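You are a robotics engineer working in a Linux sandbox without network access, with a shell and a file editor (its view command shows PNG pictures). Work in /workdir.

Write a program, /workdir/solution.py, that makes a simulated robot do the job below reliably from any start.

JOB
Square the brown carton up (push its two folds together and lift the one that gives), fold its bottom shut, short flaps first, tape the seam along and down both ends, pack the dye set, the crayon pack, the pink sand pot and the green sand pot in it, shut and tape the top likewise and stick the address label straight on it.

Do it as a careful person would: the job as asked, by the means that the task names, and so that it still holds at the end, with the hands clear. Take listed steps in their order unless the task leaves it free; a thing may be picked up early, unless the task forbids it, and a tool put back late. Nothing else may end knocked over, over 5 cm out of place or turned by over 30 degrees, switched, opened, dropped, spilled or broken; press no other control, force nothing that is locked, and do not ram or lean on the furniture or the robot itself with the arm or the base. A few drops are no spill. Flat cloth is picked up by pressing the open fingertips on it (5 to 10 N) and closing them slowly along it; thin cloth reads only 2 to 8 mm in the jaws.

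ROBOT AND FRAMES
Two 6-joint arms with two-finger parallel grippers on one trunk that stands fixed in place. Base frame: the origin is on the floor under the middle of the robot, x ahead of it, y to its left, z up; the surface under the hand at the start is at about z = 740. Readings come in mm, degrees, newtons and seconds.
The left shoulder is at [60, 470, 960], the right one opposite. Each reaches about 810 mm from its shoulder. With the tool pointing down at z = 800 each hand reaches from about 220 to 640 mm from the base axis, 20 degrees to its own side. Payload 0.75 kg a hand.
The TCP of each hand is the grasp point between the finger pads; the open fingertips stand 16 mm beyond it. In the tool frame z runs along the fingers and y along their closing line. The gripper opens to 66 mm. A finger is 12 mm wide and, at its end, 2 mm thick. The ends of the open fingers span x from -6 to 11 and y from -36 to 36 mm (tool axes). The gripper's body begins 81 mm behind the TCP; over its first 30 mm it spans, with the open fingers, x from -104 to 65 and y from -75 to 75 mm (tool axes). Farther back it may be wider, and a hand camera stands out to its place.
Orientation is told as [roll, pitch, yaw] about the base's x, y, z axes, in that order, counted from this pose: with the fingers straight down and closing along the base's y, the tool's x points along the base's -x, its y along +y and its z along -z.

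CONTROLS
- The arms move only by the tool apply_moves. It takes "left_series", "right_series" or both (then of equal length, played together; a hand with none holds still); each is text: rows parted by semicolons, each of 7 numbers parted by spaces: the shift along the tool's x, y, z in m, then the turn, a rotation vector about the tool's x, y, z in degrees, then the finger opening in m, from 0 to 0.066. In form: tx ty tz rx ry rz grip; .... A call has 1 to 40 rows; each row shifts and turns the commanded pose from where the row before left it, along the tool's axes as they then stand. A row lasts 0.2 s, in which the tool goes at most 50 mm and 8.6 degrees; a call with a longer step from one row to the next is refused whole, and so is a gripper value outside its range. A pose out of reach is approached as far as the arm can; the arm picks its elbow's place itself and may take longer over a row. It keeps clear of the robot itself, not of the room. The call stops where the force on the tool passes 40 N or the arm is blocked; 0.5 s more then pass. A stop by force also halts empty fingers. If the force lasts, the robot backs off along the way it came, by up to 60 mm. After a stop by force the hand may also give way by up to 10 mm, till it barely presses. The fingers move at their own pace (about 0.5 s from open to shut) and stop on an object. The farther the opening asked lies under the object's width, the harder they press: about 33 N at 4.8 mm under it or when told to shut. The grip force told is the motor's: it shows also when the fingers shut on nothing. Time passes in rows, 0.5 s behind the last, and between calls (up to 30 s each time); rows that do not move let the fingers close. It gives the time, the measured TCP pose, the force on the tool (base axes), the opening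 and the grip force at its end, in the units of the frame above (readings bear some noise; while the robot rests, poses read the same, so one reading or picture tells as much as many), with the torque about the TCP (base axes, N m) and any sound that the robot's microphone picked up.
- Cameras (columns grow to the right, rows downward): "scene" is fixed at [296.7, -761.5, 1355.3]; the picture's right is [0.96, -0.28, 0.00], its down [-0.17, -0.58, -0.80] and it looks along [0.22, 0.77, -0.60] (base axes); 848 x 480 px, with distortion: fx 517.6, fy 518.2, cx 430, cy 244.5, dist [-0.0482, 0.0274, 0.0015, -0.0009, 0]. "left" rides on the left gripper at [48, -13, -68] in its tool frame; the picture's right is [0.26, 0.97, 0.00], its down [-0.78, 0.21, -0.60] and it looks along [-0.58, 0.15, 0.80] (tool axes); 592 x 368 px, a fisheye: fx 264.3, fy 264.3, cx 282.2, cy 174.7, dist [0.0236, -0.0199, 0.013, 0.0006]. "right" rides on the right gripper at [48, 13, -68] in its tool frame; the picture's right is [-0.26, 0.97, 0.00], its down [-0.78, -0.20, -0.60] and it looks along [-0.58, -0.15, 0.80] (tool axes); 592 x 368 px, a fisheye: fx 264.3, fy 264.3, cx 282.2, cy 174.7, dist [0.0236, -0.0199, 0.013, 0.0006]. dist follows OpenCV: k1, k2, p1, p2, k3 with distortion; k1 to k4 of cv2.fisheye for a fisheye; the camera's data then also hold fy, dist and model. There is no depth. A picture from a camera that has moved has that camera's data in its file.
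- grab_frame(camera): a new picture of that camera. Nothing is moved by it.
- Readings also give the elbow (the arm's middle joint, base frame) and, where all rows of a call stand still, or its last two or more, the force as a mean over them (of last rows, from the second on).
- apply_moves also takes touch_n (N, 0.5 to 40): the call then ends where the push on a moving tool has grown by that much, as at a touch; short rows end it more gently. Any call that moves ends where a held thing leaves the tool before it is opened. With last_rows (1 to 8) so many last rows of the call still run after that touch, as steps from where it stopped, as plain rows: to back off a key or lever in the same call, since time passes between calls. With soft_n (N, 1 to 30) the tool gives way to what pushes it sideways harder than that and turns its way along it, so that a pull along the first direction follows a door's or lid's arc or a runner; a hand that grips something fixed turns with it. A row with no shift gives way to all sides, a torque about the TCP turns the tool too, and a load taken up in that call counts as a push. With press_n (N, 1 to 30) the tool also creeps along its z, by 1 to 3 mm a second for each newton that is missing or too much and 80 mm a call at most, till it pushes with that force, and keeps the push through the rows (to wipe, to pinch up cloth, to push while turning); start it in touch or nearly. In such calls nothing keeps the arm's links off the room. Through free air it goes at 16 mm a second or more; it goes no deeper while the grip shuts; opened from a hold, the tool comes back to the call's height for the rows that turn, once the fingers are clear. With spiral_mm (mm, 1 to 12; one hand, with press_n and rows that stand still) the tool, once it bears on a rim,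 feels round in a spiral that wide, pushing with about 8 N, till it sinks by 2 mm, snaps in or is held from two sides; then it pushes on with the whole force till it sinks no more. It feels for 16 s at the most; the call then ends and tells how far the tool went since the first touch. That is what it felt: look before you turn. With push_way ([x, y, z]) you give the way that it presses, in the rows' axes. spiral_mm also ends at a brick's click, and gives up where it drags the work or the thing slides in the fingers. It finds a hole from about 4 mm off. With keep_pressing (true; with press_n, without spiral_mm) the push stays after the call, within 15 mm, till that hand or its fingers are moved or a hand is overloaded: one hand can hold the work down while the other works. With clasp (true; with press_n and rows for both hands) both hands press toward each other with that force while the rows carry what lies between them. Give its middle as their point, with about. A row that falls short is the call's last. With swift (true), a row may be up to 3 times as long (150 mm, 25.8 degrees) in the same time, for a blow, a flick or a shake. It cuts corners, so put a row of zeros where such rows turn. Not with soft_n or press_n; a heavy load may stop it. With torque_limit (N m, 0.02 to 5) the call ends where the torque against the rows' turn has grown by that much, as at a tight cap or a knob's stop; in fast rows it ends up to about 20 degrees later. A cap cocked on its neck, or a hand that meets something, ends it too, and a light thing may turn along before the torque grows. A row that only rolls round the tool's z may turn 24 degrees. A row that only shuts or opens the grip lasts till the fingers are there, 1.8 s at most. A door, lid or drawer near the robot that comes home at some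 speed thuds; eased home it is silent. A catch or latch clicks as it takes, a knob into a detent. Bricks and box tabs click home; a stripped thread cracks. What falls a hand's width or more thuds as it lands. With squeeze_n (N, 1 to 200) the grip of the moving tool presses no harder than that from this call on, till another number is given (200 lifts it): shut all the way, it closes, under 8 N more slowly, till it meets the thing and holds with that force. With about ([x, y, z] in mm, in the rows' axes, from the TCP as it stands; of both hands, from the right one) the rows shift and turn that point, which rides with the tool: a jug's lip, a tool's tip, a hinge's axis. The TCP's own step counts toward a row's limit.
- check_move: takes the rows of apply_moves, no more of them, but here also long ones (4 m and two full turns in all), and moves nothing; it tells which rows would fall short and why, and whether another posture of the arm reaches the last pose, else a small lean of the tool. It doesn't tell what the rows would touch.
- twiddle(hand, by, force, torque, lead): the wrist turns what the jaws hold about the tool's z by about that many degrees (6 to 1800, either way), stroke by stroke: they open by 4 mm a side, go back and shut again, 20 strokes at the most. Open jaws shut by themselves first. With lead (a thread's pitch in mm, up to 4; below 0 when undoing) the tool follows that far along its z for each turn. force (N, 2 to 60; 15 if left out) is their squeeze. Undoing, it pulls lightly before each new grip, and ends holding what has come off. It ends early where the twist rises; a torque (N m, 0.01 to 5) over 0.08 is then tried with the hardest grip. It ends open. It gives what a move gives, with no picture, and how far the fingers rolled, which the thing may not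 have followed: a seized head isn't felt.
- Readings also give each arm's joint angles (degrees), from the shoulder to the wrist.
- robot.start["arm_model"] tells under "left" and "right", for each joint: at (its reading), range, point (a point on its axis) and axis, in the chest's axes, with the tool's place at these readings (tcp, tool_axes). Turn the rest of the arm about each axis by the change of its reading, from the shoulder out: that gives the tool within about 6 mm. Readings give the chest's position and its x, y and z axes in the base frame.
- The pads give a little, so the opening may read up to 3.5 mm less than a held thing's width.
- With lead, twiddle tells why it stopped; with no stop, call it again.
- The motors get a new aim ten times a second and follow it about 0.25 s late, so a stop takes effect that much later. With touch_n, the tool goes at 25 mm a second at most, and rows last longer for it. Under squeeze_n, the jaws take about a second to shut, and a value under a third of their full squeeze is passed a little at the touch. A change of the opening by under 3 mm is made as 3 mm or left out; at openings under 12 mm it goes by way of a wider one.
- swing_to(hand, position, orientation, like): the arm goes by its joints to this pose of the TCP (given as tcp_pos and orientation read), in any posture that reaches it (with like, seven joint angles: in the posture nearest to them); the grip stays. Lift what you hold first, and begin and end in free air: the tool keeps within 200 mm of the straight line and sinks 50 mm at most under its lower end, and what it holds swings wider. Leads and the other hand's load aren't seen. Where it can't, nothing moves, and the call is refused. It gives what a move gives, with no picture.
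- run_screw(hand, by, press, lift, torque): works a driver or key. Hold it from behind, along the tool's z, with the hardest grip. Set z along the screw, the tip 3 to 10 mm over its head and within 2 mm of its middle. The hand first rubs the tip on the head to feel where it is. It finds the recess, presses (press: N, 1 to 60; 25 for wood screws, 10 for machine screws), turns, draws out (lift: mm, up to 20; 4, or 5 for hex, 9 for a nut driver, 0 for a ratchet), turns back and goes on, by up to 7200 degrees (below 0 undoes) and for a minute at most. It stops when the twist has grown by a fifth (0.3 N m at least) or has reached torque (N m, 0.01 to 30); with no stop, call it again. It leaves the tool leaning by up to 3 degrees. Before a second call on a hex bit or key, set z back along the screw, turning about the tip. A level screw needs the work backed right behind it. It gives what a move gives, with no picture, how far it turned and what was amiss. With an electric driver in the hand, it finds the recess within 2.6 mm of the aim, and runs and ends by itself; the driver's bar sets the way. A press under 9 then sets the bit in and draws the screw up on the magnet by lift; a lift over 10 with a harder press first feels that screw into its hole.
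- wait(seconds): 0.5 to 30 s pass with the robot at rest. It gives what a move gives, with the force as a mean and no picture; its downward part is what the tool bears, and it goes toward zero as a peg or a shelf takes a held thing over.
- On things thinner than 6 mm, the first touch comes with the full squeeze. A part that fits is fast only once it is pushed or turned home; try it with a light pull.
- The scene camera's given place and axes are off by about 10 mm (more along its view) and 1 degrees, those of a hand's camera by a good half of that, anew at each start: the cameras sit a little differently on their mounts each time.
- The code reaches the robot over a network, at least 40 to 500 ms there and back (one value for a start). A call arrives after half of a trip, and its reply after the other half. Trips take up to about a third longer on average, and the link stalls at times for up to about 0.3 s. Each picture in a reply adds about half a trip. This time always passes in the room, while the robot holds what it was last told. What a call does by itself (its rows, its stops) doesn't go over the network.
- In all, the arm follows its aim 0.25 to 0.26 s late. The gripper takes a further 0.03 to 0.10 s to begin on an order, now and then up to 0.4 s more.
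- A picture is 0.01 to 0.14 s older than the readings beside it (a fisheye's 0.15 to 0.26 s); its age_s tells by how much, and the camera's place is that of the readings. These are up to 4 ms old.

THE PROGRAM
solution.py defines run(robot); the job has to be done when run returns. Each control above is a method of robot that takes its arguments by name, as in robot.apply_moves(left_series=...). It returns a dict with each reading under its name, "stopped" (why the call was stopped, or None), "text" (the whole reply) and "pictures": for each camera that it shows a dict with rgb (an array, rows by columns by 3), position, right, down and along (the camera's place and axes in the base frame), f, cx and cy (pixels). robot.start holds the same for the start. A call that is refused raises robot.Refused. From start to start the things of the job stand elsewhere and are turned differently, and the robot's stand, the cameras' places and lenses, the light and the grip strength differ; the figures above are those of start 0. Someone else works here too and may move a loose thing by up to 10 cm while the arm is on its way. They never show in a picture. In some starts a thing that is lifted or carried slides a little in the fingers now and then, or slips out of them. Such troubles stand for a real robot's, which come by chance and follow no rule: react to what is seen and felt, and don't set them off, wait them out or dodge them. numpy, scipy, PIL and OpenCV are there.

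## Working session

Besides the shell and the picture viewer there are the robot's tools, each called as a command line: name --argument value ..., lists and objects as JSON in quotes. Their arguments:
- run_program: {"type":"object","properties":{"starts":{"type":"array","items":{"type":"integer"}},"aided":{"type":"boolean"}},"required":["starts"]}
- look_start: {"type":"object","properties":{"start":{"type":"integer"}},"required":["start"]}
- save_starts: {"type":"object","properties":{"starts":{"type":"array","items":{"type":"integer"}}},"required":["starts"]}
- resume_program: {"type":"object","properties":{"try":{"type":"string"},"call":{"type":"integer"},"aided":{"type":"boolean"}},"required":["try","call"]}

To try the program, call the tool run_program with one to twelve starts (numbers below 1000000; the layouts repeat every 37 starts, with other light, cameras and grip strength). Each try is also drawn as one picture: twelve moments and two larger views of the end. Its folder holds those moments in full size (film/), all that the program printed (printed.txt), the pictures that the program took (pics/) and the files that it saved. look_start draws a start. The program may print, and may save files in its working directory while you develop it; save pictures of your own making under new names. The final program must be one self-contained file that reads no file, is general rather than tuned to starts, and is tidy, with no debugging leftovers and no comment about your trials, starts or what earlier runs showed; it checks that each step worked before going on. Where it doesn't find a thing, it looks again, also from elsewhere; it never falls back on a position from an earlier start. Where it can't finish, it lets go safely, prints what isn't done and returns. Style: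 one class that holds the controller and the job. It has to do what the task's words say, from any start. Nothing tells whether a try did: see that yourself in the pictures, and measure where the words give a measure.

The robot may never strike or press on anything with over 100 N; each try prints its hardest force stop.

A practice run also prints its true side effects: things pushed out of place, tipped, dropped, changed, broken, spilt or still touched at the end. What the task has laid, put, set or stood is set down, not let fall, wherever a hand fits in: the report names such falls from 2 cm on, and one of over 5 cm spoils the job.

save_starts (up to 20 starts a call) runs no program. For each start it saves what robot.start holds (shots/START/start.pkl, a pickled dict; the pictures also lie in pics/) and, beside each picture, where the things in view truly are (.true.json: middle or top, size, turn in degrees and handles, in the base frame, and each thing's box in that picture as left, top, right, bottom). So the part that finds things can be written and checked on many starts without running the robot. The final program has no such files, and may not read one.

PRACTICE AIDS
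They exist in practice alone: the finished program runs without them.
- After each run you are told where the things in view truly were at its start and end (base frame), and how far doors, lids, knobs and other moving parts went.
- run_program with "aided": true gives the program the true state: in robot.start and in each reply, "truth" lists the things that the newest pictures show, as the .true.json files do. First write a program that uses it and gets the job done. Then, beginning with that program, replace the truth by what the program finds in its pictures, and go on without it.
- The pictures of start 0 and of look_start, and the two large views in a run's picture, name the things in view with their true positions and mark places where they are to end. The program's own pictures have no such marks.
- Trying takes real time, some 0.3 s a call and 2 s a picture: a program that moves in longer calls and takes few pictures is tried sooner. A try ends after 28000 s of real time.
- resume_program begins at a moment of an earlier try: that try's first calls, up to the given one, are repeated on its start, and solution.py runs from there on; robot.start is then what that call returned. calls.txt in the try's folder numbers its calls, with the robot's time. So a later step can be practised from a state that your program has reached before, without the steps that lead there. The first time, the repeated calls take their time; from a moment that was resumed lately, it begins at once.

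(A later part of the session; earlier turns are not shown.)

resume_program --try "070_start9" --call 83 --aided true

```text
start 9: the program ran to its end; ended at 267 s after 20 calls; force stops 1, the hardest at 48 N; side effects: party carton back bottom is still touched; party carton front bottom is still touched; party gun is still touched; picture: runs/073_start9/film.png
truly, at the start (base frame, mm): brown carton middle [437.0, -64.0, 742.0], turned -93.0 degrees; dye set middle [321.0, 134.0, 756.0], turned 102.0 degrees; brown carton inside top [395.0, -62.0, 818.0], turned -93.0 degrees; crayon pack middle [460.0, 193.0, 751.0], turned 107.0 degrees; sand pot middle [335.0, 304.0, 759.0], turned -78.0 degrees; sand pot middle [422.0, 339.0, 759.0], turned -13.0 degrees; address label middle [611.0, 151.0, 815.0], turned -103.0 degrees; brown carton left bottom flap middle [356.0, -25.0, 748.0], turned to 0.0 degrees (shut 90.0, open 0.0); brown carton front bottom flap middle [351.0, -60.0, 742.0], turned to 0.0 degrees (shut 90.0, open 0.0); brown carton left wall middle [439.0, -29.0, 748.0], turned to 2.0 degrees (shut 90.0, open 0.0); brown carton back bottom flap middle [343.0, -209.0, 751.0], turned to 0.0 degrees (shut 90.0, open 0.0); brown carton left top flap middle [521.0, -33.0, 748.0], turned to 0.0 degrees (shut 90.0, open 0.0); brown carton back wall middle [429.0, -214.0, 751.0], turned to 178.0 degrees (shut 90.0, open 0.0); brown carton front top flap middle [523.0, -69.0, 742.0], turned to 0.0 degrees (shut 90.0, open 0.0); brown carton right bottom flap middle [345.0, -245.0, 744.0], turned to -0.0 degrees (shut 90.0, open 0.0); brown carton right wall middle [427.0, -249.0, 744.0], turned to 2.0 degrees (shut 90.0, open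 0.0)
truly, at the end (base frame, mm): brown carton middle [286.0, -26.0, 864.0], turned -82.0 degrees; dye set middle [310.0, 157.0, 756.0], turned 87.0 degrees; brown carton inside top [362.0, -15.0, 906.0], turned -82.0 degrees; crayon pack middle [460.0, 193.0, 751.0], turned 107.0 degrees; sand pot middle [335.0, 304.0, 759.0], turned -78.0 degrees; sand pot middle [422.0, 339.0, 759.0], turned -13.0 degrees; address label middle [611.0, 151.0, 815.0], turned -103.0 degrees; brown carton left bottom flap middle [351.0, 54.0, 905.0], turned to 95.1 degrees (shut 90.0, open 0.0); brown carton left wall middle [347.0, 92.0, 864.0], turned to 87.5 degrees (shut 90.0, open 0.0); red tape gun middle [238.0, -258.0, 892.0], turned 37.0 degrees; brown carton front bottom flap middle [323.0, -21.0, 913.0], turned to 88.7 degrees (shut 90.0, open 0.0); brown carton back bottom flap middle [401.0, -17.0, 913.0], turned to 89.2 degrees (shut 90.0, open 0.0); brown carton back wall middle [439.0, -11.0, 864.0], turned to 92.5 degrees (shut 90.0, open 0.0); brown carton left top flap middle [347.0, 92.0, 782.0], turned to -0.1 degrees (shut 90.0, open 0.0); brown carton right bottom flap middle [374.0, -92.0, 906.0], turned to 93.9 degrees (shut 90.0, open 0.0); brown carton front top flap middle [285.0, -26.0, 778.0], turned to -0.3 degrees (shut 90.0, open 0.0)
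truly, parts that move: brown carton left bottom flap turns from 90 (shut) to 0 (open) degrees: 0 at the start, 0 to 95.1 on the way, 95.1 at the end; brown carton front bottom flap turns from 90 (shut) to 0 (open) degrees: 0 at the start, 0 to 90.4 on the way, 88.7 at the end; brown carton left wall turns from 90 (shut) to 0 (open) degrees: 2 at the start, 2 to 87.5 on the way, 87.5 at the end; brown carton back bottom flap turns from 90 (shut) to 0 (open) degrees: 0 at the start, 0 to 90.5 on the way, 89.2 at the end; brown carton left top flap turns from 90 (shut) to 0 (open) degrees: 0 at the start, -0.2 to 0 on the way, -0.1 at the end; brown carton back wall turns from 90 (shut) to 0 (open) degrees: 178 at the start, 92.5 to 178 on the way, 92.5 at the end; brown carton front top flap turns from 90 (shut) to 0 (open) degrees: 0 at the start, -0.3 to 1.1 on the way, -0.3 at the end; brown carton right bottom flap turns from 90 (shut) to 0 (open) degrees: -0 at the start, -0 to 95.1 on the way, 93.9 at the end
```

```bash
cd /workdir; bash lg | grep -v "_gun:\|hold_shut\|dab:.*[0-9] $" | cut -c1-165 | sed 's/ bbf90 fbf90//; s/ lbf95 lw87 rbf95//' | tail -n +2
```

```text
[84|210] spin_carton:629 l 348,46,984 e 1,-0,3 g66 F4 r 238,-128,1065 e -0,-0,1 g0 F4  
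[85|214] spin_carton:629 l 251,54,946 e -1,0,-3 g66 F2 r 481,-100,948 e -1,-2,-1 g66 F11  
[86|218] spin_carton:634 l 275,76,944 e 0,-1,1 g66 F3 r 458,-122,944 e 0,-0,0 g66 F3   | 360,-18,864 y-82 t90 bbf53 fbf53 lbf95 lw87 rbf94
[98|250] tape_half:595 r 416,-286,1139 e -1,2,-2 g22 F9  roller 291,38,37 RO 185,-38,17 
[99|254] tape_half:595 r 428,-369,1101 e -2,2,-1 g22 F5  roller 217,-4,55 RO 189,-36,20 
[100|263] tape_half:596 r 194,-236,922 e 1,-1,-1 g22 F2  roller 198,-11,22 RO 183,-32,14  | 362,-18,864 y-82 t90 lbf95 lw87 rbf94
[101|266] tape_half:596 r 222,-292,859 e -128,97,-3 g22 F9 stopped in row 15 (right hand): the force on the tool passed its limit roller 196,-12,11 RO 184,-24,17  | 
FAIL RuntimeError('an arm was stopped: stopped in row 15 (right hand): the force on the tool passed its limit at 48 N (the readings are from after the stop); the com
```

```bash
cd /workdir; ls
```

```text
__pycache__
build.sh
cal
crop.py
ctl.py
dev.py
dry.py
gun1.py
job.py
last.sh
lay.py
lg
lib.py
mont.py
ortho.py
ov.py
pics
runs
shots
solution.py
src
st
start0
steps.py
v
```

```bash
cd /workdir; cat src/a_head.py src/b_geom.py src/c_init.py src/d_arm.py
```

```text
"""Makes up the carton, packs it, tapes it shut and labels it.

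Lengths are in mm, angles in degrees, forces in N. A hand's pose is the place p of its fingertips and its axes R.
The carton's axes are a (along its seam, away from the left arm) and f (out of its back wall).
"""
import cv2
import numpy as np
from scipy import sparse
from scipy.spatial.transform import Rotation

X, Y, Z = np.eye(3)
O = np.zeros(3)
HANDS = ("left", "right")
MIRROR = {"left": np.array([1., -1, 1]), "right": np.ones(3)}
SHOULDER = np.array([60., -470, 960])
TIP = 16                                                   # from the TCP to the fingertips
LIMITS = np.array([[-175, -104, 2, -175, -105, -175], [175, 70, 178, 175, 126, 175.]])
STIFFNESS = np.array([72., 300, 260, 70, 90, 9])           # of the joints, N m / rad
FRICTION = np.array([.12, .1, .45, .17, .23, .22])         # how far each joint trails its aim, the shoulder by its load
SAG = np.array([0, .145, .08, .28, .21, 0])                # how far each joint gives under the arm's weight, by its load
BENT = 30                                                  # the elbow's angle near full stretch

TABLE = 740.
LONG, WIDE = 113.5, 78.5                                   # from the carton's middle to the outside of its walls
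FLAP = 74
RIM = {"bottom": 913.75, "top": 839.5}                      # height of the side that is being shut, once it is shut
GOODS = {"pink sand pot": (50, 50, 38), "green sand pot": (50, 50, 38), "dye set": (100, 50, 32), "crayon pack": (92, 52, 22)}


def vec(*v):
    return np.array(v, float)


def size(v):
    return float(np.linalg.norm(v))


def unit(v):
    return np.asarray(v, float) / np.linalg.norm(v, axis=-1, keepdims=True)


def sin(deg):
    return np.sin(np.radians(deg))


def cos(deg):
    return np.cos(np.radians(deg))


def wrap(deg, period=360):
    return (deg + period / 2) % period - period / 2


def turn(rotvec):
    """The matrix of a rotation vector in degrees."""
    return cv2.Rodrigues(np.radians(rotvec))[0]


def turn_of(R):
    return Rotation.from_matrix(R).as_rotvec(degrees=True)


def heading(deg):
    return vec(cos(deg), sin(deg), 0)


def bearing(v):
    return float(np.degrees(np.arctan2(v[1], v[0])))


def frame(z, x):
    """Tool axes with the fingers along z and the camera's side toward x."""
    y = unit(np.cross(z, x))
    return np.column_stack([np.cross(y, unit(z)), y, unit(z)])


def lean(way, deg, side=1):
    """Fingers down, pointing deg toward way and closing across it; the camera trails (side 1) or leads (-1)."""
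    return frame(sin(deg) * way - cos(deg) * Z, -side * (cos(deg) * way + sin(deg) * Z))


def goal(p=None, R=None, grip=None, push=None):
    """A waypoint of one hand; what is left out stays as it was."""
    return {k: v for k, v in dict(p=p, R=R, grip=grip, push=push).items() if v is not None}


def forward(hand, q):
    """Fingertips, tool axes, elbow and wrist at the joint angles q."""
    m = MIRROR[hand]
    R = turn(q[0] * Z) @ turn(q[1] * Y)
    elbow = SHOULDER + R @ vec(60, 0, 300)
    R = R @ turn(q[2] * Y)
    wrist = elbow + 300 * R[:, 2]
    R = R @ turn(q[3] * Z) @ turn(q[4] * Y) @ turn(q[5] * Z)
    return m * (wrist + (200 + TIP) * R[:, 2]), m[:, None] * R * m, m * elbow, m * wrist


def inverse(hand, p, R):
    """The joint angles for a pose, with the wrist bent down and bent up; none if it is out of reach."""
    m = MIRROR[hand]
    R = m[:, None] * R * m
    w = m * p - (200 + TIP) * R[:, 2] - SHOULDER
    upper, fore, d = np.hypot(60, 300), 300., size(w)
    if not 50 < d < upper + fore - 1.5:
        return []
    crook = np.degrees(np.arctan2(60, 300))
    q1 = bearing(w)
    q2 = np.degrees(np.arccos(w[2] / d) - np.arccos((upper ** 2 + d ** 2 - fore ** 2) / (2 * upper * d))) - crook
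    q3 = np.degrees(np.arccos((d ** 2 - upper ** 2 - fore ** 2) / (2 * upper * fore))) + crook
    W = (turn(q1 * Z) @ turn((q2 + q3) * Y)).T @ R
    q4, q5, q6 = bearing(W[:, 2]), np.degrees(np.arccos(np.clip(W[2, 2], -1, 1))), bearing((-W[2, 0], W[2, 1]))
    return [vec(q1, q2, q3, q4, q5, q6), vec(q1, q2, q3, wrap(q4 + 180), -q5, wrap(q6 + 180))]


def jacobian(hand, q, lever=O):
    """Shift (mm) of a point that rides with the hand, and turn of the tool (degrees), for a degree of each joint."""
    m = MIRROR[hand]
    p, R, elbow, wrist = forward(hand, q)
    fore = turn(q[0] * Z) @ turn((q[1] + q[2]) * Y)
    axes = vec(Z, fore[:, 1], fore[:, 1], fore[:, 2], fore @ turn(q[3] * Z) @ Y, m * R[:, 2]) * m * m[1]
    arms = p + R @ lever - vec(m * SHOULDER, m * SHOULDER, elbow, wrist, wrist, wrist)
    return np.vstack([np.radians(np.cross(axes, arms)).T, axes.T])


def spare(q):
    """How far the joints are from their nearest limit."""
    return min((q - LIMITS[0]).min(), (LIMITS[1] - q).min()) - 4


def block(p, yaw, dims, **more):
    """A cuboid with the middle of its underside at p."""
    return dict(p=p, yaw=yaw, dims=vec(*dims), **more)


def corners(b, count=2):
    """Points of a block: its corners, or a finer grid."""
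    grid = np.stack(np.meshgrid(*[np.linspace(-.5, .5, count)] * 2, (0, 1)), -1).reshape(-1, 3)
    return b["p"] + grid * b["dims"] @ turn(b["yaw"] * Z).T


def gap(points, blocks):
    """How near the points come to the blocks."""
    nearest = np.inf
    for b in blocks:
        out = np.abs((points - b["p"]) @ turn(b["yaw"] * Z) - b["dims"] * Z / 2) - b["dims"] / 2
        nearest = min(nearest, np.linalg.norm(np.maximum(out, 0), axis=1).min())
    return nearest


def fingers(opening):
    """Points on the outside of the fingers, in the tool's axes."""
    return vec(*[(x, side * (opening / 2 + 2 + .38 * h), -h) for h in (0, 15, 30, 50, 75)
                 for x in (-6 - .29 * h, 11 + .23 * h) for side in (-1, 1)])


BODY = np.vstack([corners(block(vec(-8, 0, -125), 0, (55, 154, 30)), 4),       # the fingers' rail
                  corners(block(vec(45, 0, -115), 0, (40, 52, 25))),           # the hand's camera
                  corners(block(vec(-74, 0, -165), 0, (77, 60, 53)), 3)])      # the bracket opposite
GUN_AXES = lean(X, 33).T                                                       # of the held tape gun, in the tool's axes
ROLLER = vec(193, -34, 20)                                                     # from the fingertips, in the gun's axes
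DECK = block(vec(-125, 0, 0), 0, (600, 1400, 830))


class Packer:
    """The controller and the job."""

    def __init__(self, robot):
        self.robot, self.reply, self.heard = robot, robot.start, ""
        self.error = {h: np.zeros(12) for h in HANDS}          # joint offsets, then the camera's shift and turn
        self.trim = {h: np.zeros(6) for h in HANDS}
        self.lever = {h: O for h in HANDS}                     # where a push acts, in the tool's axes
        self.state = {h: dict(grip=66.) for h in HANDS}
        self.aim, self.unsure, self.things = {}, set(), {}
        for h in HANDS:
            self.resync(h)

    # ------------------------------------------------------------------ arms

    def call(self, name, **args):
        reply = getattr(self.robot, name)(**args)
        if "left_tcp_pos" in reply:
            self.reply = reply
        self.heard += str(reply.get("heard", ""))
        return reply

    def read_joints(self, hand):
        return np.delete(vec(*self.reply[hand + "_joint angles"]), 2)

    def pose(self, hand):
        """Where the hand truly is, as far as the calibration knows."""
        return forward(hand, self.read_joints(hand) + self.error[hand][:6])[:2]

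    def opening(self, hand):
        return self.reply[hand + "_grip_width"]

    def force(self, hand):
        return vec(*self.reply[hand + "_wrist_force"])

    def want(self, hand):
        return self.state[hand]["p"]

    def lack(self, hand):
        return size(self.pose(hand)[0] - self.want(hand))

    def resync(self, hand):
        """After a stop the arm's aim is only roughly known: it holds the hand where it stands."""
        q = self.read_joints(hand) + self.error[hand][:6]
        self.state[hand].update(zip("pR", forward(hand, q)), q=q, push=O, way=np.zeros(6))
        self.trim[hand] = np.zeros(6)
        self.aim[hand] = self.aim_for(hand, self.state[hand])
        self.unsure.add(hand)

    def take_aim(self, hand):
        """In free air, tells the arm outright the aim that it is thought to have."""
        p, R = self.aim[hand]
        angles = Rotation.from_matrix(R * vec(-1, 1, -1)).as_euler("xyz", degrees=True)
        self.call("swing_to", hand=hand, position=p.tolist(), orientation=angles.tolist(), like=self.reply[hand + "_joint angles"])
        self.unsure.discard(hand)

    def solve(self, hand, p, R, near=None, bend=0):
        """Joint angles within the limits for a pose, nearest to near; bend picks the wrist's side. None if there are none."""
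        near = self.state[hand]["q"] if near is None else near
        found = [q for q in inverse(hand, p, R) if spare(q) > 0 and q[4] * bend >= 0]
        return min(found, key=lambda q: np.abs(q - near)[3:].sum(), default=None)

    def follow(self, hand, p, R, near):
        """Joint angles for a pose that the arm comes to smoothly from near."""
        found = [near + wrap(q - near) for q in inverse(hand, p, R)]
        return min(found, key=lambda q: np.abs(q - near)[3:].sum(), default=None)

    def line(self, hand, a, b, rows):
        """Joint angles along the straight way from state a to state b; the wrist rolls the way that its limits allow."""
        D = a["R"].T @ b["R"]
        axis = np.cross(Z, D[:, 2])
        swing = unit(axis) * np.degrees(np.arctan2(size(axis), D[2, 2])) if size(axis) > 1e-8 else O
        short = turn_of(turn(-swing) @ D)[2]
        for roll in (short, short - np.copysign(360, short))[:1 + (abs(short) > 60)]:
            path = [a["q"]]
            for t in np.arange(1, rows + 1) / rows:
                q = self.follow(hand, a["p"] + (b["p"] - a["p"]) * t, a["R"] @ turn(swing * t) @ turn(roll * t * Z), path[-1])
                if q is None or spare(q) < -2:
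                    break
                path.append(q)
            else:
                return path
        return self.arc(hand, a, b, rows, 0)

    def steady(self, path):
        """Whether the wrist keeps away from its straight posture, where its joints would whirl."""
        return min(abs(q[4]) for q in path) > 10

    def arc(self, hand, a, b, rows, bend):
        """Joint angles along a way on which the wrist's joints turn evenly and the working point goes straight."""
        q = self.solve(hand, b["p"], b["R"], a["q"], bend)
        if q is None:
            raise RuntimeError(f"the {hand} hand can't reach {np.round(b['p'])}")
        path, lever = np.linspace(a["q"], q, rows + 1), self.lever[hand]
        for q, point in zip(path[1:-1], np.linspace(a["p"] + a["R"] @ lever, b["p"] + b["R"] @ lever, rows + 1)[1:]):
            for _ in range(6):
                p, R = forward(hand, q)[:2]
                J = jacobian(hand, q, lever)[:3, :3]
                q[:3] += np.linalg.solve(J.T @ J + np.eye(3), J.T @ (point - p - R @ lever))
                q[2] = max(q[2], min(a["q"][2], path[-1][2], BENT))
        return list(path)

    def plan(self, paths, step=35., spin=7., fly=None):
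        """The states of the hands row by row. With fly (the wrist's bend, or 0) the arms go by their joints."""
        paths = {h: p if isinstance(p, list) else [p] for h, p in paths.items()}
        states = {h: [self.state[h]] for h in paths}
        for i in range(max(map(len, paths.values()))):
            ends = {h: (states[h][-1], {**states[h][-1], **(p[i] if i < len(p) else {})}) for h, p in paths.items()}

            straight = {h: fly is None and self.steady(self.line(h, *ends[h], 8)) for h in paths}

            def route(h, n):
                return self.line(h, *ends[h], n) if straight[h] else self.arc(h, *ends[h], n, fly or 0)

            rows = 1
            for h, (a, b) in ends.items():
                qs = route(h, 8)
                poses = [forward(h, q)[:2] for q in qs]
                rows = max(rows, size(b["push"] - a["push"]) / 5, np.abs(np.diff(qs, axis=0)).max() * 8 / (2 * spin),
                           *(8 * max(size(p1 - p0) / step, size(turn_of(R0.T @ R1)) / spin)
                             for (p0, R0), (p1, R1) in zip(poses, poses[1:])))
            rows = int(np.ceil(rows - 1e-3))
            for h, (a, b) in ends.items():
                for k, q in enumerate(route(h, rows)[1:], 1):
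                    last = states[h][-1]
                    states[h].append(dict(zip("pR", forward(h, q)), q=q, grip=b["grip"],
                                          push=a["push"] + (b["push"] - a["push"]) * k / rows,
                                          way=np.clip(last["way"] + (q - last["q"]) / .12, -1, 1)))
        return {h: s[1:] for h, s in states.items()}

    def aim_for(self, hand, state):
        """The aim that brings the soft, offset joints to a state and makes the hand push as it says."""
        load = jacobian(hand, state["q"], -130 * Z)[2]
        q = state["q"] - self.error[hand][:6] + self.trim[hand] + SAG * load + state["way"] * FRICTION * vec(1, abs(load[1]), 1, 1, 1, 1)
        if state["push"].any():
            torque = np.degrees(jacobian(hand, state["q"], self.lever[hand])[:3].T @ state["push"])
            q = q + np.degrees(torque / 1000 / STIFFNESS)
        p, R = forward(hand, q)[:2]
        return p - TIP * R[:, 2], R

    def move(self, left=None, right=None, step=35., spin=7., fly=None, hold=0, **options):
        """Takes the hands through their waypoints. Tells whether a touch ended the move; any other stop is an error."""
        states = self.plan({h: p for h, p in zip(HANDS, (left, right)) if p is not None}, step, spin, fly)
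        rows, last = [], dict(self.aim)
        for now in zip(*(s + s[-1:] * hold for s in states.values())):
            now = dict(zip(states, now))
            aims = {h: self.aim_for(h, s) for h, s in now.items()}
            steps = {h: (p - last[h][0], turn_of(last[h][1].T @ R)) for h, (p, R) in aims.items()}
            parts = 1 + int(max(max(size(d) / 49, size(r) / 8.4) for d, r in steps.values()))
            for t in np.arange(1, parts + 1) / parts:
                rows.append({h: (last[h][0] + d * t, last[h][1] @ turn(r * t), now[h]) for h, (d, r) in steps.items()})
            last.update(aims)
        for first in range(0, len(rows), 40):
            series = {}
            for h in states:
                text = []
                for p, R, self.state[h] in (row[h] for row in rows[first:first + 40]):
                    p0, R0 = self.aim[h]
                    numbers = (*R0.T @ (p - p0) / 1000, *turn_of(R0.T @ R), self.state[h]["grip"] / 1000)
                    text.append(" ".join(f"{v:.6f}" for v in numbers))
                    self.aim[h] = p, R
                series[h + "_series"] = ";".join(text)
            reply = self.call("apply_moves", **series, **options)
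            short = [k for k in reply if "out of reach" in k]
            if reply["stopped"] or short:
                for h in states:
                    self.resync(h)
                if short or "touch_n" not in options:
                    raise RuntimeError(f"an arm was stopped: {reply['stopped'] or short[0]}")
                return True
        return False

    def go(self, hand, *path, **options):
        return self.move(**{hand: list(path)}, **options)

    def wait_for(self, done, seconds):
        for _ in range(int(seconds / 1.5)):
            if done():
                break
            self.call("wait", seconds=1.2)
        return done()

    def settle(self, *hands, tolerance=1.5):
        """Takes up what the hands, in free air, still lack of their places."""
        weight = vec(1, 1, 1, 3, 3, 3)
        for _ in range(3):
            off = [h for h in hands if self.lack(h) > tolerance]
            if not off:
                break
            for h in off:
                (p, R), state = self.pose(h), self.state[h]
                J = jacobian(h, state["q"]) * weight[:, None]
                lack = np.linalg.solve(J.T @ J + np.eye(6), J.T @ (np.r_[state["p"] - p, turn_of(state["R"] @ R.T)] * weight))
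                big = np.abs(lack) > .08
                self.trim[h] = np.clip(self.trim[h] + lack * big, -1.5, 1.5)
                state["way"] = np.where(big, np.sign(lack), state["way"])
            self.move(**{h: goal() for h in off}, hold=1)
            tolerance += .7

    def reaches(self, hand, p, R, bend=0):
        """Whether the hand gets to a pose with its elbow still bent and its wrist off the robot's deck."""
        q = self.solve(hand, p, R, bend=bend)
        if q is None or q[2] < BENT:
            return False
        wrist = forward(hand, q)[3]
        return gap(p + BODY @ R.T, [DECK]) > 18 and (wrist[0] > 215 or wrist[2] > 885)

    def fly(self, left=None, right=None, over=None, bend=1, **options):
        """Takes hands far through free air: up to the height over, across, and down to their goals."""
        goals = {h: g for h, g in zip(HANDS, (left, right)) if g is not None}
        path = {h: [g] for h, g in goals.items()}
        if over:
            for h, g in goals.items():
                self.trim[h] = np.zeros(6)
                path[h] = [self.raised(h, self.state[h], over), self.raised(h, g, over), g]
            self.move(**{h: goal(p[0]["p"], p[0]["R"], push=O) for h, p in path.items()}, fly=0)
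            path = {h: p[1:] for h, p in path.items()}
            for h in sorted(self.unsure & set(goals)):
                self.take_aim(h)
        self.move(**path, fly=bend, **options)

    def raised(self, hand, pose, height):
        """A pose lifted to a height, and drawn toward the shoulder as far as the arm needs."""
        p = vec(*pose["p"][:2], max(pose["p"][2], height))
        wrist = p - (200 + TIP) * pose["R"][:, 2] - MIRROR[hand] * SHOULDER
        excess = size(wrist[:2]) - np.sqrt(597 ** 2 - wrist[2] ** 2)
        if excess > 0 and p[2] > pose["p"][2]:
            p[:2] -= unit(wrist[:2]) * excess
        return {**pose, "p": p}
```

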